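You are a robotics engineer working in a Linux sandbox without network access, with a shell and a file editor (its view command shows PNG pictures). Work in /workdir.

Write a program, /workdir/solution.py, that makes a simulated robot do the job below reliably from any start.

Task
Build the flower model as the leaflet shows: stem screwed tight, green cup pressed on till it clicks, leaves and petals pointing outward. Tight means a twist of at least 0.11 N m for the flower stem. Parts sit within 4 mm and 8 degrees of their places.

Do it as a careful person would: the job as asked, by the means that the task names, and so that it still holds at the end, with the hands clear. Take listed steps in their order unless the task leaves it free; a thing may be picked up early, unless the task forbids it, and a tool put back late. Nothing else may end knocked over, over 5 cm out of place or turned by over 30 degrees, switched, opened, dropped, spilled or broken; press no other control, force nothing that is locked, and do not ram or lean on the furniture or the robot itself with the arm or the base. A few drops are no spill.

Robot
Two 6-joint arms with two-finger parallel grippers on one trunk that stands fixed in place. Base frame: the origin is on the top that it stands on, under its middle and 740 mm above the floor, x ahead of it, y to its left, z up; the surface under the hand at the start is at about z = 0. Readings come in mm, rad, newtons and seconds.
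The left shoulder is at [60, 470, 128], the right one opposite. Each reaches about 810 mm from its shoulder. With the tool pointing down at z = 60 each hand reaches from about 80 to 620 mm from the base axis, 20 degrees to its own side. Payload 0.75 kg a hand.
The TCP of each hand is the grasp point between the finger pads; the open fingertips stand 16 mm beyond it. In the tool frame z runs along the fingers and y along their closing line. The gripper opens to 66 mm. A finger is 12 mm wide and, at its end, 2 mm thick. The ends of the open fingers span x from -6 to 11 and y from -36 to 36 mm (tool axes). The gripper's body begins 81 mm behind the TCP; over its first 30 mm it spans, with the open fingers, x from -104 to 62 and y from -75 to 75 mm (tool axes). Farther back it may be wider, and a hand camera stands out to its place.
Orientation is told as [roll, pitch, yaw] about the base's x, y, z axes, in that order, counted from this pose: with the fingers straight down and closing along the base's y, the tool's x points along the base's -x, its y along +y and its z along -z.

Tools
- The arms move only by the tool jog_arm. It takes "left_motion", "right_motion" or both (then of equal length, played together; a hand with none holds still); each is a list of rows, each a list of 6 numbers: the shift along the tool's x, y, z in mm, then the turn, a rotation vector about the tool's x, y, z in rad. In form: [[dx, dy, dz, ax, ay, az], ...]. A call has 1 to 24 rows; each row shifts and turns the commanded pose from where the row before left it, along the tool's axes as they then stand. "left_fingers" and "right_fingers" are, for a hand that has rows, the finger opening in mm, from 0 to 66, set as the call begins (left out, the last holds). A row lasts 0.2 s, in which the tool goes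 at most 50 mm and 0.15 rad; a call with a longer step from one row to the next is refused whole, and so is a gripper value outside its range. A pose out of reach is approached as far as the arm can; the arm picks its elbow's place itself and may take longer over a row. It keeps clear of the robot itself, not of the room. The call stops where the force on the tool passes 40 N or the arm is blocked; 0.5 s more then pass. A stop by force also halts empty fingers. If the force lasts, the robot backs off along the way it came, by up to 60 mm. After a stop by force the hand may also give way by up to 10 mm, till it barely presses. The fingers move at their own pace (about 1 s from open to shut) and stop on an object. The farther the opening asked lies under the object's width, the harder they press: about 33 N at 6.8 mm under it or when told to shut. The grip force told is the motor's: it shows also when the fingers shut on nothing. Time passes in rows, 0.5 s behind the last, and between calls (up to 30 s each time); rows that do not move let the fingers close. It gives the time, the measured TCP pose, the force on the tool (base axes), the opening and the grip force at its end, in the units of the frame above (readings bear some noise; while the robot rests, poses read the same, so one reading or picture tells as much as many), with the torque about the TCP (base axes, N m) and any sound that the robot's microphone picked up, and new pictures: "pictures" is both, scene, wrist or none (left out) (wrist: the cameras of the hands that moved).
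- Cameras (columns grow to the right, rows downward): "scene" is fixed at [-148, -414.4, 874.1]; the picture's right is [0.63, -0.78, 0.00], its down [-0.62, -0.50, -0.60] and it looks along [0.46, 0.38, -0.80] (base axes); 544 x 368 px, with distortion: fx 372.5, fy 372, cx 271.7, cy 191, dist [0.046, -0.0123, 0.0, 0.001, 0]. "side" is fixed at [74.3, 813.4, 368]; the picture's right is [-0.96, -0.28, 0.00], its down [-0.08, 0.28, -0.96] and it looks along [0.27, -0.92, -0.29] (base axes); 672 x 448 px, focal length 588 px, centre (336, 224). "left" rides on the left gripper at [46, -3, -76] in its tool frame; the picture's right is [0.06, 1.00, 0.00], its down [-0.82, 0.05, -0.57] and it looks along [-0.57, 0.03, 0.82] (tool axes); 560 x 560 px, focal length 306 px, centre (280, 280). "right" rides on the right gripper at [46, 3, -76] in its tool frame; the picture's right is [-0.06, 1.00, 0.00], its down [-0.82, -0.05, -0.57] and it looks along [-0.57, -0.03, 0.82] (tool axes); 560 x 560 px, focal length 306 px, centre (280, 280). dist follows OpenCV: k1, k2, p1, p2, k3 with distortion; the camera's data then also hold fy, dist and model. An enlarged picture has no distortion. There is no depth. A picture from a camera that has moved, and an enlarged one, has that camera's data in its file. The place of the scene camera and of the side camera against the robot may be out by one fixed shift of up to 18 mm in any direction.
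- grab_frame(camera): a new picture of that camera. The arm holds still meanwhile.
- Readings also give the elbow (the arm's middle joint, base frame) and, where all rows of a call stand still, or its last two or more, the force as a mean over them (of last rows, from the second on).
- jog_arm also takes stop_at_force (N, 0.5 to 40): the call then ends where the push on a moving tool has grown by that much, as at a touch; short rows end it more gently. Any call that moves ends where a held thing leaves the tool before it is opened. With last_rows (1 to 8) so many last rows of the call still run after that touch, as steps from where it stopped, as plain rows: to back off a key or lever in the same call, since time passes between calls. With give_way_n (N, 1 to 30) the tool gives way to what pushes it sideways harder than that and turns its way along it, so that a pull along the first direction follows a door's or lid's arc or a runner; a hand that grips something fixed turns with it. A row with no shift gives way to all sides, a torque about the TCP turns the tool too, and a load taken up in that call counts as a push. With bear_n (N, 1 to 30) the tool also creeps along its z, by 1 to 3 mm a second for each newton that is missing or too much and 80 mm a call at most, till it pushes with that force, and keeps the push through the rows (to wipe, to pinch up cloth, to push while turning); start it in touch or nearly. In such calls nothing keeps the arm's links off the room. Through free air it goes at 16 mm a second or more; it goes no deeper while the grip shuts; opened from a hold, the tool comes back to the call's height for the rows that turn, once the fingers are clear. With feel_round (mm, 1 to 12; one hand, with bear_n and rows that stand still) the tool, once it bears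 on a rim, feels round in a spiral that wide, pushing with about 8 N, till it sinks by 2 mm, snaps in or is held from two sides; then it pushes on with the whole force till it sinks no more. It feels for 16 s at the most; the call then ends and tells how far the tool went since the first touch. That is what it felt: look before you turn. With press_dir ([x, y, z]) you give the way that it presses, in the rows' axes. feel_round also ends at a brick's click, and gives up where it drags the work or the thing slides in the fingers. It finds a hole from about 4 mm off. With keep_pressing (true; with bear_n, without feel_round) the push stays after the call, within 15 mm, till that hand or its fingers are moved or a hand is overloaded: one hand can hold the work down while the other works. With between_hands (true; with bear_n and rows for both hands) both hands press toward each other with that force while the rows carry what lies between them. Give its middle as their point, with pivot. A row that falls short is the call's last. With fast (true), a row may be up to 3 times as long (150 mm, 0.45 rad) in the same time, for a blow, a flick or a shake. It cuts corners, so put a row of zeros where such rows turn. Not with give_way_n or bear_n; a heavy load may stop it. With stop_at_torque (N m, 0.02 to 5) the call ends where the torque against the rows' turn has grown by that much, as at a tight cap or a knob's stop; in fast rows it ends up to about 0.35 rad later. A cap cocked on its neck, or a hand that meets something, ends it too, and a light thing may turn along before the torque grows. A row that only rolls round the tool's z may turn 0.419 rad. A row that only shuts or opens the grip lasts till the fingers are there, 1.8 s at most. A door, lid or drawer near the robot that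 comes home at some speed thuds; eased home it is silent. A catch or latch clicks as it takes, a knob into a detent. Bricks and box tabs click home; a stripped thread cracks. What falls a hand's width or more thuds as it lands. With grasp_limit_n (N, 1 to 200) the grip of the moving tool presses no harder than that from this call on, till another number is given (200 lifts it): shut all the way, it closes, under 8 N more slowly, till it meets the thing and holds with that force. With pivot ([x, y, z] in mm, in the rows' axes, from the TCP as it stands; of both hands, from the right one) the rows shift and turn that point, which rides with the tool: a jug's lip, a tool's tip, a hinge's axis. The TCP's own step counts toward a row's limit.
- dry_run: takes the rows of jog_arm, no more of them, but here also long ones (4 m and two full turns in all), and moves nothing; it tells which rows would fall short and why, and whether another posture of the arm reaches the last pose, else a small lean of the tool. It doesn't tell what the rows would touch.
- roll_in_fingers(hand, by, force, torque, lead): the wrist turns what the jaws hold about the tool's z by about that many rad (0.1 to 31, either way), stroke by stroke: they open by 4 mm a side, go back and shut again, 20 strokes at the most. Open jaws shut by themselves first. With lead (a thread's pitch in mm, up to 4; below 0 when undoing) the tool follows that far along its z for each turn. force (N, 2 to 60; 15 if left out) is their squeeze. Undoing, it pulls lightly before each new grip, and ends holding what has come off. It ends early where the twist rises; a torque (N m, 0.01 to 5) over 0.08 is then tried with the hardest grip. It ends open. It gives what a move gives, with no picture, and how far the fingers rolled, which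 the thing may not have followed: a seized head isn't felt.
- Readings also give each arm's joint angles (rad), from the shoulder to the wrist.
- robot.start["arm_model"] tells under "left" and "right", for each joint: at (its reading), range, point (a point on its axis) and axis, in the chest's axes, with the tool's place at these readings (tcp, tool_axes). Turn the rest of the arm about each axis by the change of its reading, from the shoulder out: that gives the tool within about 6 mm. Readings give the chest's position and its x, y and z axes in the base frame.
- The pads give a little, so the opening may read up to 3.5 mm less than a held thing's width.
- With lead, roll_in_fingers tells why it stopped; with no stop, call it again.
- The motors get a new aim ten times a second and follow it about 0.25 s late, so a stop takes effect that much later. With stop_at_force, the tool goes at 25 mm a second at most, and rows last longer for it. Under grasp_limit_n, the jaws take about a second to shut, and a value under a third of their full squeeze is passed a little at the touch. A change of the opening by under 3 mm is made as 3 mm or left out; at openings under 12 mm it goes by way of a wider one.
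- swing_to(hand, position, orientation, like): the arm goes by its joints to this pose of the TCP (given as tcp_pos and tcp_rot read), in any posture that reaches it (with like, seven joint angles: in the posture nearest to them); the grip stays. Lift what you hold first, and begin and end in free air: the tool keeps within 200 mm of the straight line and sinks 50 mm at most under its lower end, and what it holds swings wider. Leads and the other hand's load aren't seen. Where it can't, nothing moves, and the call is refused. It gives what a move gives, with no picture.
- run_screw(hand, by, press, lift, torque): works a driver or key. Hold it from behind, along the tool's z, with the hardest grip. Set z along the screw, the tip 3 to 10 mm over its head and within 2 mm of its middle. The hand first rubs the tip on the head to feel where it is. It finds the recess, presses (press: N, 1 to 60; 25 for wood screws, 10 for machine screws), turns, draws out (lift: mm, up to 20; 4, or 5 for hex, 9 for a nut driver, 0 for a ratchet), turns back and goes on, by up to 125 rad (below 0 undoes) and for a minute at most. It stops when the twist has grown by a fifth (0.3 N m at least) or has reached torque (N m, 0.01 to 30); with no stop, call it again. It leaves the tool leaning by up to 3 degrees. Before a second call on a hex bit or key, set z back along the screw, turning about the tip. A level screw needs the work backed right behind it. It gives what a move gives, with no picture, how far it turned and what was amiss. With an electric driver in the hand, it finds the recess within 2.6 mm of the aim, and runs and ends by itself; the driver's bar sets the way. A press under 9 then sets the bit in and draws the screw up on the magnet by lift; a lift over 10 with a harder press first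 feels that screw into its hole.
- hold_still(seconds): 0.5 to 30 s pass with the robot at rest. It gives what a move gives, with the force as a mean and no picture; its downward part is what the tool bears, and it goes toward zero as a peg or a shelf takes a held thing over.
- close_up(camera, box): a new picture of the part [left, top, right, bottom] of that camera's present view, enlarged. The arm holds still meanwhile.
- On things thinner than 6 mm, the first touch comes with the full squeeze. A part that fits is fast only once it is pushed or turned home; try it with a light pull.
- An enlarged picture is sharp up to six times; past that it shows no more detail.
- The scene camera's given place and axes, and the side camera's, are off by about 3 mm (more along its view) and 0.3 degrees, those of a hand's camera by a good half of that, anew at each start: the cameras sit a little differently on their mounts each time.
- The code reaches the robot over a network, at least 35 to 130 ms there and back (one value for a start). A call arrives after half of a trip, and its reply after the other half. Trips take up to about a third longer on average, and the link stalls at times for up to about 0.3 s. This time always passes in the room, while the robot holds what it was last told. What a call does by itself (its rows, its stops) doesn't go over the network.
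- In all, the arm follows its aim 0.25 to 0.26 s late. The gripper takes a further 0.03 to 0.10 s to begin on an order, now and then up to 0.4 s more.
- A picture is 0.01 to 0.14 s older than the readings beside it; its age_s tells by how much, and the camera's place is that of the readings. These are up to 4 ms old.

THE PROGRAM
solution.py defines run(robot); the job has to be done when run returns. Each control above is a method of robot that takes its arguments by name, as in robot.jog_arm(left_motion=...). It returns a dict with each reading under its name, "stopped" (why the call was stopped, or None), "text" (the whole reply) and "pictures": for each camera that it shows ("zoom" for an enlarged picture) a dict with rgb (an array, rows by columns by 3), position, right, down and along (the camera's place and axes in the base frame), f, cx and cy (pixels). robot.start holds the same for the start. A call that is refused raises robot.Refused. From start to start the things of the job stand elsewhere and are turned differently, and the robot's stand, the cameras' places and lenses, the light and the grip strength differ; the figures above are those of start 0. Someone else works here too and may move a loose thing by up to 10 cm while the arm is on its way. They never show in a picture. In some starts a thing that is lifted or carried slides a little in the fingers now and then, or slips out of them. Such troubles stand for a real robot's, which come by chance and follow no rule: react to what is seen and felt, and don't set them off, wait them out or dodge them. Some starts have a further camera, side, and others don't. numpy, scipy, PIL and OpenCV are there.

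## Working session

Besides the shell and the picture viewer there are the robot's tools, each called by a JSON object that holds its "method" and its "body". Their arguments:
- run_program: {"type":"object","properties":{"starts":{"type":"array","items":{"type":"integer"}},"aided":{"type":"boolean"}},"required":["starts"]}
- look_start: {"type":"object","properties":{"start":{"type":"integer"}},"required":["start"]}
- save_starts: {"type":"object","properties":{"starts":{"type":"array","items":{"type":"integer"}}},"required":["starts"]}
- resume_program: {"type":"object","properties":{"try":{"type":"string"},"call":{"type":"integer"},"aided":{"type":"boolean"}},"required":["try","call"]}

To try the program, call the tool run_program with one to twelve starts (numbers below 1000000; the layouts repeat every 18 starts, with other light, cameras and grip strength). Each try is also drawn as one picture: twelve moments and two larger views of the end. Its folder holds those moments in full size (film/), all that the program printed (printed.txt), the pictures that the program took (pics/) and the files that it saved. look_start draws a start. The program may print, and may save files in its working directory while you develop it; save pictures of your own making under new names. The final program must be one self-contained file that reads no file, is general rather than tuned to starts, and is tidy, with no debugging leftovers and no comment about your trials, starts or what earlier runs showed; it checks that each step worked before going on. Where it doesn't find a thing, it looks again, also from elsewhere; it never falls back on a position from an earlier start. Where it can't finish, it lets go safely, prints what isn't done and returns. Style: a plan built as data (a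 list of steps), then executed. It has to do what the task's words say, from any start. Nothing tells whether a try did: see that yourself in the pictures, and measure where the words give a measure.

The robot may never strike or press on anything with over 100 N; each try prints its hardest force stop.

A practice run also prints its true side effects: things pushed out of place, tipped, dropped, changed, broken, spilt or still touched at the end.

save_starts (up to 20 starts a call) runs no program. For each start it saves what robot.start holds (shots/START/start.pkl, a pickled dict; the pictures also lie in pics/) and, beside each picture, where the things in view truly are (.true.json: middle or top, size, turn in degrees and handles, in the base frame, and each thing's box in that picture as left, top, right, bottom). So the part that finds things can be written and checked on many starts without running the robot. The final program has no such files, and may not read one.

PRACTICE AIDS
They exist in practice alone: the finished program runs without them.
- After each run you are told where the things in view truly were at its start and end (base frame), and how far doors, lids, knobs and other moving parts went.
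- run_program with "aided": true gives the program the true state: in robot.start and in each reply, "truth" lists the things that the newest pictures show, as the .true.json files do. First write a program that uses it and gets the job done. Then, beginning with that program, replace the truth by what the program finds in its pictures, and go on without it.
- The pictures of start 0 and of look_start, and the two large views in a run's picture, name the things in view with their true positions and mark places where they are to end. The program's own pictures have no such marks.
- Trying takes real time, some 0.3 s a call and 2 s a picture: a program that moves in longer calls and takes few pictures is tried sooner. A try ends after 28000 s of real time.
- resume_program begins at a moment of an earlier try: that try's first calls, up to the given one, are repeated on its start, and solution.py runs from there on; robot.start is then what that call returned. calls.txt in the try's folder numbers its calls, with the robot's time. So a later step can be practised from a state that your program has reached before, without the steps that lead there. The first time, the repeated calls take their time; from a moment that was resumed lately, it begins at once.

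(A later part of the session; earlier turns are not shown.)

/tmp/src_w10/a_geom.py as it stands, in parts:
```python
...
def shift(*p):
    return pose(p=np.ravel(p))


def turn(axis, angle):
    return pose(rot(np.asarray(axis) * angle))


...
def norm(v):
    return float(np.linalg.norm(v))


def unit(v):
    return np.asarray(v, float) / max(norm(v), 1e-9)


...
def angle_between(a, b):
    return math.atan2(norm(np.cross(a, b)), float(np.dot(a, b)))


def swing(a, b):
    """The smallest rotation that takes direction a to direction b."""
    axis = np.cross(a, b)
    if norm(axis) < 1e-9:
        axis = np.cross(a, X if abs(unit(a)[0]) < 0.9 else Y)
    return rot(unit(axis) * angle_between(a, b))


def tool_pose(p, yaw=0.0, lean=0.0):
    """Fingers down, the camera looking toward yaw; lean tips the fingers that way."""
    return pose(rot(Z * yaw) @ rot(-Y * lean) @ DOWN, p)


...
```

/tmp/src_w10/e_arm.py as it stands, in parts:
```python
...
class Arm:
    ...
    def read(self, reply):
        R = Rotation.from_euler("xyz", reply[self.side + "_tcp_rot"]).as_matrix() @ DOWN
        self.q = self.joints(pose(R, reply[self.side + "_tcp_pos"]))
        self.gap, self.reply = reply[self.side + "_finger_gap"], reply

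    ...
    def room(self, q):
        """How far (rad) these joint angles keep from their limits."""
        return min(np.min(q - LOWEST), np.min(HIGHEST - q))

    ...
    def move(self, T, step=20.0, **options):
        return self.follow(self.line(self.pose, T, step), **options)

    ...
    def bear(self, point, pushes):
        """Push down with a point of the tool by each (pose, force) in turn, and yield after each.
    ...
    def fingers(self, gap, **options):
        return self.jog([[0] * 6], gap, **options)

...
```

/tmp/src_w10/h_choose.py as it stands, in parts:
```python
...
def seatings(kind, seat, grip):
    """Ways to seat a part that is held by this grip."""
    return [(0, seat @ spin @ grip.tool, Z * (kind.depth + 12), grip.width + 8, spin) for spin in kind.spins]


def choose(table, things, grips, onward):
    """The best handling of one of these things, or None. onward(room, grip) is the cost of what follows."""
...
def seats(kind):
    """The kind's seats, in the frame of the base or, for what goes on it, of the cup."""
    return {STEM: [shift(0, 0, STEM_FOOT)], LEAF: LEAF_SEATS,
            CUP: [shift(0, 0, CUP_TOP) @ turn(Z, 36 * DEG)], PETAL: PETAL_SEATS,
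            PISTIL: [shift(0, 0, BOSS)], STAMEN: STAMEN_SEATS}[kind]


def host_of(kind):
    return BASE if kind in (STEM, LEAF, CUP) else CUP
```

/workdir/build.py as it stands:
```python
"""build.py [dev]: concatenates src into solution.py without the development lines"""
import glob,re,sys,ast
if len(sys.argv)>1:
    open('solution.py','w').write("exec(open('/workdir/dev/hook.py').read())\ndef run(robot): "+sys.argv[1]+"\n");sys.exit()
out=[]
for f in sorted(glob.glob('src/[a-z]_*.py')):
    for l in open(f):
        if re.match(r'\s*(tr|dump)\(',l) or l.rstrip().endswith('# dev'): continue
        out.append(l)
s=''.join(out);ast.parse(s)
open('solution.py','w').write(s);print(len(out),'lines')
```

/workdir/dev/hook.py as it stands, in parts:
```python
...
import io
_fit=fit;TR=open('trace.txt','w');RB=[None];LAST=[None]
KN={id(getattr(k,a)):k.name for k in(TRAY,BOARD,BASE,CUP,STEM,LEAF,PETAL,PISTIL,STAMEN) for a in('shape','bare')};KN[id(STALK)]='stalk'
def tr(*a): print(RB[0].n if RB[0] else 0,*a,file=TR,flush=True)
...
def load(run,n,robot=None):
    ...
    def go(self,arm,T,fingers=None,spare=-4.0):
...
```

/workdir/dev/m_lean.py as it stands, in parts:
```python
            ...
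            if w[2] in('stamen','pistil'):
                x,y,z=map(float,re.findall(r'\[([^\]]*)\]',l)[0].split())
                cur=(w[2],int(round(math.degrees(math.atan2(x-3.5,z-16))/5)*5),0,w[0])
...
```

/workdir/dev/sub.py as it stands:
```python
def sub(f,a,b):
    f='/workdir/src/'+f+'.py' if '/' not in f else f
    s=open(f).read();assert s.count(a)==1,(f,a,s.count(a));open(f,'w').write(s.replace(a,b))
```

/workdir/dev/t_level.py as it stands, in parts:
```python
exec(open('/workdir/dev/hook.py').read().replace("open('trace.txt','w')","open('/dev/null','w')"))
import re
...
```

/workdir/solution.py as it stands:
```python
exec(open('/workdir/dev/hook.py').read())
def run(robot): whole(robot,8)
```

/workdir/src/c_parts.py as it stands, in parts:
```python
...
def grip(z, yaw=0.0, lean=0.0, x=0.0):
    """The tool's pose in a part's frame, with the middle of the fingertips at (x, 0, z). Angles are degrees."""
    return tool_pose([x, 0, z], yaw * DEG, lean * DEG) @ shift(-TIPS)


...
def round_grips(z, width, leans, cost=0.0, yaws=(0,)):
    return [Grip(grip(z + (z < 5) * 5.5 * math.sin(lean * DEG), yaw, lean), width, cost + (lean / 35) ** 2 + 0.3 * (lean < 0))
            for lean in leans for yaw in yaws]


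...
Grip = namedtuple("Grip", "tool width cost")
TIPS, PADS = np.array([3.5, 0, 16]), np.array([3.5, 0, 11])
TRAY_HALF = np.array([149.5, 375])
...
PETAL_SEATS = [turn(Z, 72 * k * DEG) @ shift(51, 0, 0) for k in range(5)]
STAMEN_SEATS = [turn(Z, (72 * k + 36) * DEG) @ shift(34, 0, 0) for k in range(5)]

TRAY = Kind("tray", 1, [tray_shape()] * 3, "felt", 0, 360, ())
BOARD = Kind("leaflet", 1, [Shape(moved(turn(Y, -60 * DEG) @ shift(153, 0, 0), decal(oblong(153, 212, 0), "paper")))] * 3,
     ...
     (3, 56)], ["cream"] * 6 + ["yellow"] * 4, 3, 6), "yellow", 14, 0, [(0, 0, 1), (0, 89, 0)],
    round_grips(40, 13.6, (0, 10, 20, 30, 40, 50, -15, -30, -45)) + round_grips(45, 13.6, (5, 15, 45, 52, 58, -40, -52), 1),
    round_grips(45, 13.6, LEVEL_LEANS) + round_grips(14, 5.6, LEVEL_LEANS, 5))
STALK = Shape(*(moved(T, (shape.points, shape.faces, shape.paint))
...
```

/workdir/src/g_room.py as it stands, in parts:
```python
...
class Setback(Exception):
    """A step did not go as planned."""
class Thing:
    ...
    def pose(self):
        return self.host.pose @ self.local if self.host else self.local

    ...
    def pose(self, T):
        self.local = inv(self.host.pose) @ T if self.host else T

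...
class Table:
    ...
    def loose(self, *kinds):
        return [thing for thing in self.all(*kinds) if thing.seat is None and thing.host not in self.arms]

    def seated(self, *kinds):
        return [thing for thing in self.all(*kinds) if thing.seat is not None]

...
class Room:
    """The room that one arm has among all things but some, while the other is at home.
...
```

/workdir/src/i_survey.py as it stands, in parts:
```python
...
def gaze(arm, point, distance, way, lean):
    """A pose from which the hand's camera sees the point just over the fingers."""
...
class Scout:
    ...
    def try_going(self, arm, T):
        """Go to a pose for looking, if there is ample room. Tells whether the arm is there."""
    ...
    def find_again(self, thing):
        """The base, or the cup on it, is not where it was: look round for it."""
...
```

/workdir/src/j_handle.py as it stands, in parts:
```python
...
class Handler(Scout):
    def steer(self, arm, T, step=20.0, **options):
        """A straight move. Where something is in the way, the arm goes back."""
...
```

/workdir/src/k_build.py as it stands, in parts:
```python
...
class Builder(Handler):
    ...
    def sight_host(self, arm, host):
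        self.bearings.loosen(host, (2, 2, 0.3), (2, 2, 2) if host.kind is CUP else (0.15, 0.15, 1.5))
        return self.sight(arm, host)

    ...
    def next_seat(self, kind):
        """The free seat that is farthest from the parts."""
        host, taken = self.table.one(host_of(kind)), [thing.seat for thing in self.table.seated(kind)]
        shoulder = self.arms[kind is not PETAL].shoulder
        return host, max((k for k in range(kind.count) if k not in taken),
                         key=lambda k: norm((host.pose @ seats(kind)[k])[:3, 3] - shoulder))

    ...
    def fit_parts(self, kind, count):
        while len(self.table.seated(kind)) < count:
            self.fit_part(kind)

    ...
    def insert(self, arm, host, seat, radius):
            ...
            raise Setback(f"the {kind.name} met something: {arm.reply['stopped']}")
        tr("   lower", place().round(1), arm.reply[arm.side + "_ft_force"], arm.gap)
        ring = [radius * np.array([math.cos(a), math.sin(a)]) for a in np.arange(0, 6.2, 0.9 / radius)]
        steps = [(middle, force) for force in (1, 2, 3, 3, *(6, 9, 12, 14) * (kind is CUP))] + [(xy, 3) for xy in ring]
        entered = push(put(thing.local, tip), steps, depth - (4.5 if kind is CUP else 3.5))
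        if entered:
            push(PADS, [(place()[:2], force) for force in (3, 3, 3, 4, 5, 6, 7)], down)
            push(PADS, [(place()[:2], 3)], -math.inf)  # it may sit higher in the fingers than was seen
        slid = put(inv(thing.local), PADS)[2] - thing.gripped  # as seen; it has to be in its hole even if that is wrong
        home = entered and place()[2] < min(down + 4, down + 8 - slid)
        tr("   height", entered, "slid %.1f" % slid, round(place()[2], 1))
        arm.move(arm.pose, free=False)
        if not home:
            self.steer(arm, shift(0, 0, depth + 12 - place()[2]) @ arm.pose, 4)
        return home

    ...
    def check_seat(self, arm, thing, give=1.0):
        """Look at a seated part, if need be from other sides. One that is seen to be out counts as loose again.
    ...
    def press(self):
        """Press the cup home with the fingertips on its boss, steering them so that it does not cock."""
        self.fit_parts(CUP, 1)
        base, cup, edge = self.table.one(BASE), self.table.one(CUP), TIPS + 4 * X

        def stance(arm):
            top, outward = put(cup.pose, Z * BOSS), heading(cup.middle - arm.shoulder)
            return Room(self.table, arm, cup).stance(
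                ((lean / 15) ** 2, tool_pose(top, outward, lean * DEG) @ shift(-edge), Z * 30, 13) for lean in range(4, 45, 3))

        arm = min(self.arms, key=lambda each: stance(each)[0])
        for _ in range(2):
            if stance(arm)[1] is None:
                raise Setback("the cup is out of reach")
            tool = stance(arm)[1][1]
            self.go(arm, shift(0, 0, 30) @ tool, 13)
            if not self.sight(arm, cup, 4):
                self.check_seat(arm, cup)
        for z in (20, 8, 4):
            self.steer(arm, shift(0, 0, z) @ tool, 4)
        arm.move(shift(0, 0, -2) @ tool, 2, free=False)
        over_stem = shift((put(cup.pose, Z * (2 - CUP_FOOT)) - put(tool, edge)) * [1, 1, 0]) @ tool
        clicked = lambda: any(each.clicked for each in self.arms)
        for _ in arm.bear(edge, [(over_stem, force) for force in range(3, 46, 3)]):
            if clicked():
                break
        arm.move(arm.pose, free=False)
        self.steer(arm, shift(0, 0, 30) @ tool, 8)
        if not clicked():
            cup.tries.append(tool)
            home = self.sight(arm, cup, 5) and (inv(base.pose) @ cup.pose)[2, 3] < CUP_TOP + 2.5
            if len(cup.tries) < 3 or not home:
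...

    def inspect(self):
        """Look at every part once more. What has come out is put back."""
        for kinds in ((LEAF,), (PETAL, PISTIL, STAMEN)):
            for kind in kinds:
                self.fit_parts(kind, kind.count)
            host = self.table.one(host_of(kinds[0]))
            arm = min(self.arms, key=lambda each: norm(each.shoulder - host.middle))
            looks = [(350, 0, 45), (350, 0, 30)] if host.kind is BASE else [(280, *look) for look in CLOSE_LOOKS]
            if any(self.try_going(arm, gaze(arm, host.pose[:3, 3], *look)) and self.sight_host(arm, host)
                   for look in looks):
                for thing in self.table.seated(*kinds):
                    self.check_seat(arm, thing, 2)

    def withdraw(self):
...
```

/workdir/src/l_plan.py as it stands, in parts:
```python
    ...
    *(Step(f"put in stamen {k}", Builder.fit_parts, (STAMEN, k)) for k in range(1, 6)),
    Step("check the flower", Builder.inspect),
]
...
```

```bash
cd /workdir && cp -r src dev/src_085 && python3 - <<'E'
exec(open('dev/sub.py').read())
sub('k_build','''    def inspect(self):
        """Look at every part once more. What has come out is put back."""
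        for kinds in ((LEAF,), (PETAL, PISTIL, STAMEN)):
            for kind in kinds:
                self.fit_parts(kind, kind.count)
            host = self.table.one(host_of(kinds[0]))
            arm = min(self.arms, key=lambda each: norm(each.shoulder - host.middle))
            looks = [(350, 0, 45), (350, 0, 30)] if host.kind is BASE else [(280, *look) for look in CLOSE_LOOKS]
            if any(self.try_going(arm, gaze(arm, host.pose[:3, 3], *look)) and self.sight_host(arm, host)
                   for look in looks):
                for thing in self.table.seated(*kinds):
                    self.check_seat(arm, thing, 2)
''','''    def overlook(self, host):
        """Look at the base or the cup from afar. Gives the arm that has seen it, or None."""
        arm = min(self.arms, key=lambda each: norm(each.shoulder - host.middle))
        looks = [(350, 0, 45), (350, 0, 30)] if host.kind is BASE else [(280, *look) for look in CLOSE_LOOKS]
        return next((arm for look in looks
                     if self.try_going(arm, gaze(arm, host.pose[:3, 3], *look)) and self.sight_host(arm, host)), None)

    def level(self):
        """The cup has some play on the stem. While it leans, press its high side down."""
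        base, cup, foot = self.table.one(BASE), self.table.one(CUP), shift(0, 0, -CUP_FOOT)
        for _ in range(4):
            if not self.overlook(cup):
                return
            up = (inv(cup.pose) @ base.pose)[:3, 2]
            tr("LEAN", round(angle_between(up, Z) / DEG, 1), (up[:2] / DEG).round(1))
            if angle_between(up, Z) < 2 * DEG:
                return
            spot = max(RIM_SPOTS, key=lambda point: unit(point[:2]) @ up[:2])
            self.nudge(put(cup.pose, spot), put(cup.pose @ foot @ pose(swing(Z, up)) @ inv(foot), spot))

    def nudge(self, start, goal):
        """Press lightly with the shut fingers on a point, till it has sunk to the goal."""
        def stance(arm):
            return Room(self.table, arm).stance(
                ((lean / 35) ** 2, tool_pose(start + 10 * Z, yaw * DEG, lean * DEG) @ shift(-EDGE), Z * 30, 0)
                for lean in range(4, 50, 8) for yaw in range(0, 360, 20))

        arm = min(self.arms, key=lambda each: stance(each)[0])
        if stance(arm)[1] is None:
            return
        tool = shift(0, 0, -10) @ stance(arm)[1][1]
        self.go(arm, shift(0, 0, 40) @ tool, 0)
        for z in (20, 8, 4):
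            self.steer(arm, shift(0, 0, z) @ tool, 4)
        arm.move(tool, 2, free=False)
        tr("NUDGE", arm.side, (start - goal).round(1), (put(arm.pose, EDGE) - goal).round(1))
        for _ in arm.bear(EDGE, [(shift(goal - start) @ tool, force) for force in range(1, 13)]):
            if put(arm.pose, EDGE)[2] < goal[2]:
                break
        arm.move(arm.pose, free=False)
        self.steer(arm, shift(0, 0, 40) @ tool, 8)

    def inspect(self):
        """Look at every part once more. What has come out is put back."""
        for kinds in ((LEAF,), (PETAL, PISTIL, STAMEN)):
            for kind in kinds:
                self.fit_parts(kind, kind.count)
            arm = self.overlook(self.table.one(host_of(kinds[0])))
            for thing in self.table.seated(*kinds) if arm else ():
                self.check_seat(arm, thing, 2)
''')
sub('k_build','''        base, cup, edge = self.table.one(BASE), self.table.one(CUP), TIPS + 4 * X
''','''        base, cup = self.table.one(BASE), self.table.one(CUP)
''')
sub('k_build','''                ((lean / 15) ** 2, tool_pose(top, outward, lean * DEG) @ shift(-edge), Z * 30, 13) for lean in range(4, 45, 3))''','''                ((lean / 15) ** 2, tool_pose(top, outward, lean * DEG) @ shift(-EDGE), Z * 30, 13)
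                for lean in range(4, 45, 3))''')
sub('k_build','put(tool, edge)) * [1, 1, 0]','put(tool, EDGE)) * [1, 1, 0]')
sub('k_build','arm.bear(edge, [(over_stem','arm.bear(EDGE, [(over_stem')
sub('c_parts','TIPS, PADS = np.array([3.5, 0, 16]), np.array([3.5, 0, 11])','TIPS, PADS, EDGE = np.array([[3.5, 0, 16], [3.5, 0, 11], [7.5, 0, 16]])  # points of the fingers, in the tool\'s frame')
sub('c_parts','''STAMEN_SEATS = [turn(Z, (72 * k + 36) * DEG) @ shift(34, 0, 0) for k in range(5)]
''','''STAMEN_SEATS = [turn(Z, (72 * k + 36) * DEG) @ shift(34, 0, 0) for k in range(5)]
RIM_SPOTS = [put(T, 19 * Z) for T in PETAL_SEATS] + [put(T, 28 * X) for T in STAMEN_SEATS]  # blocks and corners
''')
sub('c_parts','''    round_grips(40, 13.6, (0, 10, 20, 30, 40, 50, -15, -30, -45)) + round_grips(45, 13.6, (5, 15, 45, 52, 58, -40, -52), 1),
''','''    round_grips(40, 13.6, (0, 10, 20, 30, 40, 50, -45)) + round_grips(45, 13.6, (5, 15, 45, 52, 58, -40, -52), 1)
    + round_grips(40, 13.6, (-15, -30), 3),  # in these two, the camera sees it end on
''')
sub('l_plan','''    Step("check the flower", Builder.inspect),''','''    Step("set the cup level", Builder.level),
    Step("check the flower", Builder.inspect),''')
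E
grep -n "EDGE" src/*.py dev/hook.py dev/env.py | cut -c1-140; cat dev/sub.py; python3 build.py "go_on(robot,'085_start133',1032,'cup level',2,3)"; grep -n "STATE put in stamen 5" runs/084_start110/trace.txt runs/084_start115/trace.txt runs/081_start106/trace.txt runs/074_start53/trace.txt
```

```text
src/c_parts.py:106:TIPS, PADS, EDGE = np.array([[3.5, 0, 16], [3.5, 0, 11], [7.5, 0, 16]])  # points of the fingers, in the tool's frame
src/i_survey.py:193:        tr("EDGE", self.table.edge)
src/k_build.py:247:                ((lean / 15) ** 2, tool_pose(top, outward, lean * DEG) @ shift(-EDGE), Z * 30, 13)
src/k_build.py:261:        over_stem = shift((put(cup.pose, Z * (2 - CUP_FOOT)) - put(tool, EDGE)) * [1, 1, 0]) @ tool
src/k_build.py:263:        for _ in arm.bear(EDGE, [(over_stem, force) for force in range(3, 46, 3)]):
src/k_build.py:314:                ((lean / 35) ** 2, tool_pose(start + 10 * Z, yaw * DEG, lean * DEG) @ shift(-EDGE), Z * 30, 0)
src/k_build.py:325:        tr("NUDGE", arm.side, (start - goal).round(1), (put(arm.pose, EDGE) - goal).round(1))
src/k_build.py:326:        for _ in arm.bear(EDGE, [(shift(goal - start) @ tool, force) for force in range(1, 13)]):
src/k_build.py:327:            if put(arm.pose, EDGE)[2] < goal[2]:
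dev/hook.py:31:EDGES={2:-561,9:-561,1:-557,7:-657,10:-657,17:-609,0:-653,3:-649}
dev/hook.py:41:    objs[0].table.__dict__.setdefault('edge',EDGES.get(int(run.split('start')[1])%18,-545))
def sub(f,a,b):
    f='/workdir/src/'+f+'.py' if '/' not in f else f
    s=open(f).read();assert s.count(a)==1,(f,a,s.count(a));open(f,'w').write(s.replace(a,b))
runs/084_start110/trace.txt:641:920 STATE put in stamen 5
runs/084_start115/trace.txt:579:894 STATE put in stamen 5
runs/081_start106/trace.txt:464:752 STATE put in stamen 5
runs/074_start53/trace.txt:599:914 STATE put in stamen 5
```

{"method": "resume_program", "body": {"try": "085_start133", "call": 1032}}

```text
start 133: the program ran to its end; ended at 1398 s after 61 calls; force stops 0; side effects: none; picture: runs/086_start133/film.png
truly, at the start (base frame, mm): flower model base middle [271.0, -22.0, 26.0], turned -19.0 degrees; model petal middle [194.0, 219.0, 8.0], turned -5.0 degrees; model petal middle [345.0, 284.0, 35.0], turned -90.0 degrees; model petal middle [496.0, 319.0, 5.0], turned 106.0 degrees; model petal middle [300.0, 164.0, 35.0], turned -90.0 degrees; model petal middle [390.0, 164.0, 35.0], turned -90.0 degrees; model leaf middle [460.0, -340.0, 41.0], turned -90.0 degrees; model leaf middle [395.0, -340.0, 41.0], turned -90.0 degrees; model stamen middle [253.0, -195.0, 44.0], turned -90.0 degrees; model stamen middle [253.0, -237.0, 44.0], turned -90.0 degrees; model stamen middle [253.0, -279.0, 44.0], turned -90.0 degrees; model stamen middle [253.0, -321.0, 44.0], turned -90.0 degrees; model stamen middle [253.0, -363.0, 44.0], turned -90.0 degrees; model pistil middle [220.0, -485.0, 11.0], turned -174.0 degrees; flower stem middle [305.0, -230.0, 67.0], turned -90.0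 degrees; sepal cup middle [400.0, -195.0, 34.0], turned -90.0 degrees
truly, at the end (base frame, mm): flower model base middle [271.0, -22.0, 26.0], turned -20.0 degrees; model petal middle [293.0, -110.0, 187.0], turned -76.0 degrees; model petal middle [193.0, -69.0, 186.0], turned -148.0 degrees; model petal middle [364.0, -28.0, 184.0], turned -5.0 degrees; model petal middle [201.0, 39.0, 183.0], turned 140.0 degrees; model petal middle [307.0, 64.0, 182.0], turned 68.0 degrees; model leaf middle [186.0, -21.0, 50.0], turned 180.0 degrees; model leaf middle [337.0, -77.0, 50.0], turned -40.0 degrees; model stamen middle [259.0, -52.0, 195.0], turned -122.0 degrees; model stamen middle [237.0, -18.0, 195.0], turned -95.0 degrees; model stamen middle [301.0, -3.0, 194.0], turned -102.0 degrees; model stamen middle [297.0, -43.0, 195.0], turned -25.0 degrees; model stamen middle [263.0, 12.0, 194.0], turned -31.0 degrees; model pistil middle [272.0, -20.0, 213.0], turned 52.0 degrees; flower stem middle [271.0, -22.0, 91.0], turned -91.0 degrees; sepal cup middle [264.0, -21.0, 163.0], turned -94.0 degrees
```

```bash
cd /workdir && cat runs/086_start133/trace.txt | cut -c1-150 | head -70; cat solution.py
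```

```text
1034  fit spot cup 0.70 143 [273.8 -24.3 173.3] tilt 3.7 d [ 0.  -1.2 -0.6] [-0.1  0.3  0.1]
1034 LEAN 3.7 [1.2 3.5]
1040 NUDGE left [-1.5 -3.4  3.2] [-2.6 -4.3  3.9]
1041    bear 1 [0. 0. 0.] [-1.8 -0.6  2.7] [3.2, -6.6, 1.4] None
1042    bear 2 [0.7 0.2 0. ] [-0.3  2.  -1.5] [2.5, -4.0, 4.6] None
1047  fit spot cup 0.78 141 [275.  -21.5 173.4] tilt 2.1 d [ 1.   2.7 -0.4] [-5.7  1.4 -0.3]
1047 LEAN 2.1 [-0.2 -2.1]
1052 NUDGE right [0.2 1.3 2.1] [0.1 1.5 2.9]
1053    bear 1 [0. 0. 0.] [-1.6 -0.9  1.4] [2.5, 3.0, 0.0] None
1054    bear 2 [0.6 0.3 0. ] [-0.1  0.1 -1.3] [-0.8, -1.3, 3.4] None
1058  fit spot cup 0.71 142 [274.3 -23.3 173.4] tilt 2.5 d [-0.6 -2.1 -0.4] [ 4.4 -0.8 -0.1]
1058 LEAN 2.4 [0.7 2.3]
1064 NUDGE left [-0.8 -2.2  2.1] [-1.5 -3.5  2.5]
1065    bear 1 [0. 0. 0.] [-1.1 -0.3  1.5] [5.7, -11.0, 3.0] None
1066    bear 2 [0.4 0.1 0. ] [-0.4  0.2 -0.9] [-1.4, 2.9, 0.7] None
1071  fit spot cup 0.77 140 [274.9 -21.5 173.6] tilt 1.6 d [ 0.4  1.8 -0.1] [-3.9  0.9 -0.1]
1071 LEAN 1.6 [-0.2 -1.6]
1071 STATE set the cup level
1073  fit spot stalk 0.72 229 [274.2 -21.   31.2] tilt 0.3 d [-1.2  0.  -1.4] [ 0.  -0.2 -0.1]
1074  fit spot leaf 0.99 278 [304.6 -47.6  32.3] tilt 4.2 d [-0.2 -0.4  1.9] [-0.6  0.6 -0.4]
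1074 SEATED leaf [ 0.4 -0.5  1.3  0.   4.  -0.2]
1075  fit spot leaf 0.91 277 [233.9 -20.2  32.4] tilt 4.0 d [ 0.3 -0.2  1.5] [-0.1  0.1 -0. ]
1075 SEATED leaf [ 0.3 -0.5  1.1 -0.   4.3 -0. ]
1077  fit spot cup 0.79 142 [274.9 -21.4 173.2] tilt 1.6 d [-0.6 -1.7  0.8] [ 0.1 -0.  -0.1]
1078  fit spot petal 0.85 269 [286.2 -71.7 175. ] tilt 2.5 d [-0.4  0.6  1.2] [-0.8  0.3  0.2]
1078 SEATED petal [ 0.5 -0.3  1.  -0.3  3.5 -0.2]
1079  fit spot petal 0.46 13 [295.5  27.6 171.3] tilt 5.5 d [ 1.2 -0.4  0.6] [-0.  -0.1  0.1]
1079  fit spot petal 0.51 13 [296.3  29.  170.3] tilt 5.9 d [-1.5  0.  -0.7] [0.  0.2 0.2]
1080  fit spot cup 0.78 140 [274.9 -21.6 172.7] tilt 1.6 d [ 0.1 -0.  -0. ] [0.1 0.  0. ]
1081  fit spot petal 0.50 12 [297.8  26.1 171.3] tilt 5.7 d [ 0.7 -3.1  0.6] [-0.5  0.2  2.3]
1081  fit spot petal 0.56 9 [296.   26.9 172. ] tilt 5.7 d [ 2.4 -5.2  1.4] [-0.8  0.1  4.4]
1083  fit spot cup 0.79 142 [275.  -21.6 173.1] tilt 1.7 d [ 0.  -0.   0.4] [-0.1 -0.  -0.1]
1084  fit spot petal 0.79 74 [295.8  26.7 170.2] tilt 4.0 d [ 0.6 -0.9 -0.7] [ 0.8 -1.8  0.3]
1084 SEATED petal [ 1.7 -0.3 -1.2  0.9  2.2  0.7]
1085  fit spot stamen 0.87 228 [240.5 -20.2 176.2] tilt 0.9 d [ 0.7 -1.5  2.1] [0.8 0.9 0.1]
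1085 SEATED stamen [-0.4 -1.7  3.   0.8 -0.1 -0.1]
1086  fit spot stamen 0.86 220 [261.1 -53.9 176.6] tilt 1.1 d [-0.3 -0.7  1. ] [ 0.8 -0.3  0.6]
1086 SEATED stamen [-0.1 -1.2  2.7  0.6 -0.1 -0.1]
1087  fit spot pistil 0.90 211 [274.4 -22.6 188.6] tilt 1.6 d [3.  1.2 0.7] [-0.5 -3.9 -1.1]
1087 SEATED pistil [ 0.2  1.5  1.2 -0.1 -0.  -0.8]
1088  fit spot stamen 0.87 231 [299.4 -45.  175.8] tilt 1.0 d [1.3 1.2 2.9] [-2.1  1.7 -2.2]
1088 SEATED stamen [-1.5  0.5  2.6 -0.1 -0.7 -1.5]
1089  fit spot stamen 0.87 236 [266.5   9.5 174.7] tilt 0.7 d [-1.  -0.2  1.7] [ 0.1 -0.4  1.4]
1089 SEATED stamen [-2.1 -0.4  2.6  0.2 -0.9  2.3]
1090  fit spot stamen 0.89 223 [303.3  -5.9 174.3] tilt 0.9 d [-0.9 -1.6  1.9] [-0.1  0.4  1.7]
1090 SEATED stamen [-0.3 -1.9  2.2  0.8 -0.3  3.6]
1091  fit spot petal 0.97 260 [231.  -48.5 174.8] tilt 2.8 d [-0.7 -0.2  0.7] [ 0.3 -0.8  0.2]
1091 SEATED petal [0.5 0.4 0.8 0.4 3.7 0.1]
1092  fit spot petal 0.92 271 [326.1 -26.8 173. ] tilt 4.5 d [-1.6 -0.7  1.3] [-0.4  3.2  0. ]
1092 SEATED petal [ 0.4 -0.6  0.5 -0.2  3.7 -0.2]
1093  fit spot petal 0.96 272 [235.7  11.6 172.8] tilt 4.5 d [-2.3  0.1  2.3] [ 0.1 -2.8  0.1]
1093 SEATED petal [0.4 0.6 0.4 0.1 3.6 0.2]
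1093 STATE check the flower
exec(open('/workdir/dev/hook.py').read())
def run(robot): go_on(robot,'085_start133',1032,'cup level',2,3)
```

```bash
cd /workdir && python3 - <<'E'
exec(open('dev/sub.py').read())
s=open('src/k_build.py').read()
a=s.index('    def nudge(');b=s.index('    def inspect(')
s=s[:a]+'''    def nudge(self, start, goal):
        """Push a point that gives easily down to the goal, with the shut fingers."""
        def stance(arm):
            return Room(self.table, arm).stance(
                ((lean / 35) ** 2, tool_pose(start + 10 * Z, yaw * DEG, lean * DEG) @ shift(-EDGE), Z * 30, 0)
                for lean in range(4, 50, 8) for yaw in range(0, 360, 20))

        arm = min(self.arms, key=lambda each: stance(each)[0])
        if stance(arm)[1] is None:
            return
        tool = shift(0, 0, -10) @ stance(arm)[1][1]
        self.go(arm, shift(0, 0, 40) @ tool, 0)
        for way, step in ((20 * Z, 8), (8 * Z, 4), (4 * Z, 3), (goal - start + 0.5 * Z, 1.5), (40 * Z, 8)):
            self.steer(arm, shift(way) @ tool, step)
            tr("NUDGE", arm.side, (start - goal).round(1), (put(arm.pose, EDGE) - goal).round(1))

'''+s[b:]
open('src/k_build.py','w').write(s)
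E
cat > dev/lv.sh <<'E'
grep -E "LEAN|NUDGE|SETBACK|STATE" /workdir/runs/$1/trace.txt | cut -c1-110
E
echo ok
```

```text
ok
```

{"method": "resume_program", "body": {"try": "085_start133", "call": 1032}}

```text
start 133: the program ran to its end; ended at 1358 s after 29 calls; force stops 0; side effects: none; picture: runs/087_start133/film.png
truly, at the start (base frame, mm): flower model base middle [271.0, -22.0, 26.0], turned -19.0 degrees; model petal middle [194.0, 219.0, 8.0], turned -5.0 degrees; model petal middle [345.0, 284.0, 35.0], turned -90.0 degrees; model petal middle [496.0, 319.0, 5.0], turned 106.0 degrees; model petal middle [300.0, 164.0, 35.0], turned -90.0 degrees; model petal middle [390.0, 164.0, 35.0], turned -90.0 degrees; model leaf middle [460.0, -340.0, 41.0], turned -90.0 degrees; model leaf middle [395.0, -340.0, 41.0], turned -90.0 degrees; model stamen middle [253.0, -195.0, 44.0], turned -90.0 degrees; model stamen middle [253.0, -237.0, 44.0], turned -90.0 degrees; model stamen middle [253.0, -279.0, 44.0], turned -90.0 degrees; model stamen middle [253.0, -321.0, 44.0], turned -90.0 degrees; model stamen middle [253.0, -363.0, 44.0], turned -90.0 degrees; model pistil middle [220.0, -485.0, 11.0], turned -174.0 degrees; flower stem middle [305.0, -230.0, 67.0], turned -90.0 degrees; sepal cup middle [400.0, -195.0, 34.0], turned -90.0 degrees
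truly, at the end (base frame, mm): flower model base middle [271.0, -22.0, 26.0], turned -20.0 degrees; model petal middle [293.0, -112.0, 183.0], turned -76.0 degrees; model petal middle [193.0, -72.0, 183.0], turned -148.0 degrees; model petal middle [363.0, -30.0, 185.0], turned -4.0 degrees; model petal middle [200.0, 36.0, 185.0], turned 140.0 degrees; model petal middle [305.0, 63.0, 187.0], turned 68.0 degrees; model leaf middle [186.0, -21.0, 50.0], turned 180.0 degrees; model leaf middle [337.0, -77.0, 50.0], turned -40.0 degrees; model stamen middle [258.0, -55.0, 194.0], turned -122.0 degrees; model stamen middle [237.0, -21.0, 194.0], turned -95.0 degrees; model stamen middle [300.0, -6.0, 195.0], turned -102.0 degrees; model stamen middle [296.0, -45.0, 194.0], turned -25.0 degrees; model stamen middle [262.0, 9.0, 195.0], turned -31.0 degrees; model pistil middle [270.0, -24.0, 214.0], turned 52.0 degrees; flower stem middle [271.0, -22.0, 91.0], turned -91.0 degrees; sepal cup middle [264.0, -22.0, 163.0], turned -94.0 degrees
```

```bash
cd /workdir && bash dev/lv.sh $(ls runs | tail -1); python3 build.py "go_on(robot,'084_start110',920,'cup level',2,3)"
```

```text
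1034 LEAN 3.7 [1.2 3.5]
1037 NUDGE left [-1.5 -3.4  3.2] [ 0.6 -1.8 20.2]
1038 NUDGE left [-1.5 -3.4  3.2] [-1.5 -2.6 12.7]
1039 NUDGE left [-1.5 -3.4  3.2] [-3.8 -4.3  7.1]
1040 NUDGE left [-1.5 -3.4  3.2] [-0.7  0.2  2.5]
1041 NUDGE left [-1.5 -3.4  3.2] [-3.  -2.9 42.9]
1044 LEAN 1.5 [0.6 1.4]
1044 STATE set the cup level
1061 STATE check the flower
```

{"method": "resume_program", "body": {"try": "084_start110", "call": 920}}

```text
start 110: the program ran to its end; ended at 1151 s after 30 calls; force stops 0; side effects: none; picture: runs/088_start110/film.png
truly, at the start (base frame, mm): flower model base middle [289.0, 104.0, 26.0], turned -88.0 degrees; model petal middle [181.0, 284.0, 8.0], turned 15.0 degrees; model petal middle [321.0, 423.0, 10.0], turned -93.0 degrees; model petal middle [430.0, 384.0, 35.0], turned -90.0 degrees; model petal middle [300.0, 264.0, 35.0], turned -90.0 degrees; model petal middle [390.0, 264.0, 35.0], turned -90.0 degrees; model leaf middle [460.0, -240.0, 41.0], turned -90.0 degrees; model leaf middle [355.0, -308.0, 7.0], turned 41.0 degrees; model stamen middle [253.0, -95.0, 44.0], turned -90.0 degrees; model stamen middle [253.0, -137.0, 44.0], turned -90.0 degrees; model stamen middle [253.0, -179.0, 44.0], turned -90.0 degrees; model stamen middle [253.0, -221.0, 44.0], turned -90.0 degrees; model stamen middle [253.0, -263.0, 44.0], turned -90.0 degrees; model pistil middle [244.0, -45.0, 47.0], turned 159.0 degrees; flower stem middle [305.0, -130.0, 67.0], turned -90.0 degrees; sepal cup middle [406.0, -68.0, 34.0], turned 1.0 degrees
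truly, at the end (base frame, mm): flower model base middle [289.0, 104.0, 26.0], turned -88.0 degrees; model petal middle [321.0, 17.0, 184.0], turned -70.0 degrees; model petal middle [315.0, 192.0, 186.0], turned 74.0 degrees; model petal middle [216.0, 47.0, 184.0], turned -142.0 degrees; model petal middle [213.0, 156.0, 185.0], turned 146.0 degrees; model petal middle [381.0, 107.0, 185.0], turned 2.0 degrees; model leaf middle [262.0, 23.0, 50.0], turned -108.0 degrees; model leaf middle [257.0, 184.0, 50.0], turned 112.0 degrees; model stamen middle [317.0, 84.0, 194.0], turned 12.0 degrees; model stamen middle [316.0, 124.0, 195.0], turned -100.0 degrees; model stamen middle [277.0, 135.0, 195.0], turned -120.0 degrees; model stamen middle [255.0, 102.0, 194.0], turned -11.0 degrees; model stamen middle [279.0, 71.0, 194.0], turned -13.0 degrees; model pistil middle [289.0, 103.0, 214.0], turned 179.0 degrees; flower stem middle [289.0, 104.0, 91.0], turned -87.0 degrees; sepal cup middle [287.0, 97.0, 163.0], turned -16.0 degrees
```

```bash
cd /workdir && bash dev/lv.sh $(ls runs | tail -1); python3 build.py "go_on(robot,'081_start106',752,'cup level',2,3)"
```

```text
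923 LEAN 2.7 [0.9 2.5]
925 NUDGE left [-0.8 -2.5  2.3] [-2.2 -3.5 23.7]
926 NUDGE left [-0.8 -2.5  2.3] [-0.  -2.5 10.7]
927 NUDGE left [-0.8 -2.5  2.3] [-0.7 -3.4  6.2]
928 NUDGE left [-0.8 -2.5  2.3] [0.9 0.7 1.1]
929 NUDGE left [-0.8 -2.5  2.3] [-2.1 -3.7 41.5]
931 LEAN 0.6 [0.2 0.6]
931 STATE set the cup level
950 STATE check the flower
```

{"method": "resume_program", "body": {"try": "081_start106", "call": 752}}

```text
start 106: the program ran to its end; ended at 1083 s after 33 calls; force stops 0; side effects: none; picture: runs/089_start106/film.png
truly, at the start (base frame, mm): flower model base middle [256.0, 46.0, 26.0], turned 87.0 degrees; model petal middle [258.0, 398.0, 14.0], turned -45.0 degrees; model petal middle [345.0, 334.0, 35.0], turned -90.0 degrees; model petal middle [430.0, 334.0, 35.0], turned -90.0 degrees; model petal middle [300.0, 214.0, 35.0], turned -90.0 degrees; model petal middle [390.0, 214.0, 35.0], turned -90.0 degrees; model leaf middle [460.0, -290.0, 41.0], turned -90.0 degrees; model leaf middle [395.0, -290.0, 41.0], turned -90.0 degrees; model stamen middle [253.0, -145.0, 44.0], turned -90.0 degrees; model stamen middle [253.0, -187.0, 44.0], turned -90.0 degrees; model stamen middle [253.0, -229.0, 44.0], turned -90.0 degrees; model stamen middle [253.0, -271.0, 44.0], turned -90.0 degrees; model stamen middle [253.0, -313.0, 44.0], turned -90.0 degrees; model pistil middle [196.0, -188.0, 47.0], turned 141.0 degrees; flower stem middle [305.0, -180.0, 67.0], turned -90.0 degrees; sepal cup middle [400.0, -145.0, 34.0], turned -90.0 degrees
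truly, at the end (base frame, mm): flower model base middle [256.0, 45.0, 26.0], turned 87.0 degrees; model petal middle [328.0, -13.0, 184.0], turned -39.0 degrees; model petal middle [232.0, 134.0, 186.0], turned 105.0 degrees; model petal middle [164.0, 49.0, 185.0], turned 177.0 degrees; model petal middle [223.0, -41.0, 183.0], turned -111.0 degrees; model petal middle [333.0, 95.0, 186.0], turned 33.0 degrees; model leaf middle [281.0, -37.0, 50.0], turned -73.0 degrees; model leaf middle [289.0, 124.0, 50.0], turned 67.0 degrees; model stamen middle [264.0, 11.0, 194.0], turned -59.0 degrees; model stamen middle [269.0, 76.0, 195.0], turned 159.0 degrees; model stamen middle [230.0, 65.0, 195.0], turned 95.0 degrees; model stamen middle [228.0, 26.0, 194.0], turned -85.0 degrees; model stamen middle [290.0, 42.0, 195.0], turned -71.0 degrees; model pistil middle [256.0, 44.0, 214.0], turned 166.0 degrees; flower stem middle [256.0, 45.0, 91.0], turned -95.0 degrees; sepal cup middle [250.0, 41.0, 163.0], turned -57.0 degrees
```

```bash
cd /workdir && bash dev/lv.sh $(ls runs | tail -1)
```

```text
755 LEAN 3.7 [1.4 3.4]
757 NUDGE left [ 0.7 -3.6  3.2] [-0.1 -4.3 24. ]
758 NUDGE left [ 0.7 -3.6  3.2] [ 0.3 -3.7 11.4]
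759 NUDGE left [ 0.7 -3.6  3.2] [ 0.9 -3.8  7.8]
760 NUDGE left [ 0.7 -3.6  3.2] [-0.3 -0.6  1.1]
761 NUDGE left [ 0.7 -3.6  3.2] [ 0.1 -2.5 41.2]
763 LEAN 1.1 [0.8 0.7]
763 STATE set the cup level
785 STATE check the flower
```

```bash
cd /workdir && python3 - <<'E'
exec(open('dev/sub.py').read())
sub('k_build','''            if not self.overlook(cup):
                return
            up =''','''            if not self.overlook(cup):
                self.find_again(cup)
                continue
            up =''')
sub('k_build','''@ inv(foot), spot))
''','''@ inv(foot), spot))
        raise Setback("the cup is not level")
''')
sub('k_build','''        if stance(arm)[1] is None:
            return
''','''        if stance(arm)[1] is None:
            raise Setback("there is no room for the fingers")
''')
sub('k_build','''        slid = put(inv(thing.local), PADS)[2] - thing.gripped  # as seen; it has to be in its hole even if that is wrong
''','''        slid = put(inv(thing.local), PADS)[2] - thing.gripped  # it has to be in its hole even if this was seen wrongly
''')
E
cat > dev/t_grip.py <<'E'
import re
exec(open('/workdir/dev/hook.py').read().replace("open('trace.txt','w')","open('/dev/null','w')"))
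for f in sorted(glob.glob('/workdir/runs/0[78]*/trace.txt')):
    run=f.split('/')[-2];n=None
    for l in open(f):
        w=l.split()
        if len(w)>2 and w[1]=='STATE': n=int(w[0])
        if len(w)>2 and w[1]=='TAKE' and w[2]=='stamen' and n:
            x,y,z=map(float,re.findall(r'\[([^\]]*)\]',l)[0].split());a=math.degrees(math.atan2(x-3.5,z-16))
            if -35<a<-8:
                try: b=load(run,n)
                except Exception as e: print(run,'no state');continue
                host,k=b.next_seat(STAMEN);seat=host.pose@seats(STAMEN)[k]
                p=choose(b.table,b.table.loose(STAMEN),STAMEN.grips,lambda room,g:room.stance(seatings(STAMEN,seat,g))[0])
                print(run,n,'was',round(a),w[3],w[5],'now',p and (p.arm.side,round(p.cost,1),round(math.degrees(math.asin(-inv(p.grip.tool)[0,2])))))
E
python3 dev/t_grip.py
```

```text
081_start106 599 was -31 right 2.6 now ('right', np.float64(2.7), 40)
084_start115 765 was -15 right 0.7 now ('right', np.float64(0.8), 30)
084_start117 608 was -15 left 1.1 now ('left', np.float64(1.3), 40)
085_start133 803 was -16 right 0.7 now ('right', np.float64(0.8), 30)
085_start137 580 was -31 right 1.7 now ('right', np.float64(1.7), 30)
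```

```bash
cd /workdir && python3 build.py && grep -nE "\btr\(|dump\(|# dev|open\(|truth|pickle|import " solution.py; awk 'length>122' solution.py | wc -l; python3 -m pyflakes solution.py 2>&1 | head; python3 -c "
import ast,re
s=open('solution.py').read();t=ast.parse(s)
names=[n.name for n in ast.walk(t) if isinstance(n,(ast.FunctionDef,ast.ClassDef))]+[x.id for n in t.body if isinstance(n,ast.Assign) for tt in n.targets for x in ast.walk(tt) if isinstance(x,ast.Name)]
print('unused:',[n for n in set(names) if len(re.findall(r'\b'+n+r'\b',s))<2])
import importlib.util as u;sp=u.spec_from_file_location('s','solution.py');m=u.module_from_spec(sp);sp.loader.exec_module(m);print([x.name for x in m.PLAN])
"; head -30 solution.py; cp solution.py dev/solution_090.py
```

```text
2185 lines
1:import heapq
2:import math
3:from collections import namedtuple
4:from functools import lru_cache
6:import cv2
7:import numpy as np
8:from scipy.spatial import ConvexHull, cKDTree
9:from scipy.spatial.transform import Rotation
4
python3.13: No module named pyflakes
unused: []
['find the base and the parts', 'stand the stem on the base', 'screw the stem tight', 'put in leaf 1', 'put in leaf 2', 'set the cup on the stem', 'press the cup till it clicks', 'put in petal 1', 'put in petal 2', 'put in petal 3', 'put in petal 4', 'put in petal 5', 'put in the pistil', 'put in stamen 1', 'put in stamen 2', 'put in stamen 3', 'put in stamen 4', 'put in stamen 5', 'set the cup level', 'check the flower']
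import heapq
import math
from collections import namedtuple
from functools import lru_cache

import cv2
import numpy as np
from scipy.spatial import ConvexHull, cKDTree
from scipy.spatial.transform import Rotation

# ----------------------------------------------------------------------------
# Geometry. Poses are 4 x 4 matrices, lengths are mm, angles are rad.
# ----------------------------------------------------------------------------
DEG = math.pi / 180
X, Y, Z = np.eye(3)
DOWN = np.diag([-1.0, 1.0, -1.0])


def rot(vector):
    return cv2.Rodrigues(np.asarray(vector, float))[0]


def rotvec(R):
    return Rotation.from_matrix(R[:3, :3]).as_rotvec()


def pose(R=np.eye(3), p=(0, 0, 0)):
    T = np.eye(4)
    T[:3, :3], T[:3, 3] = R, p
    return T
```

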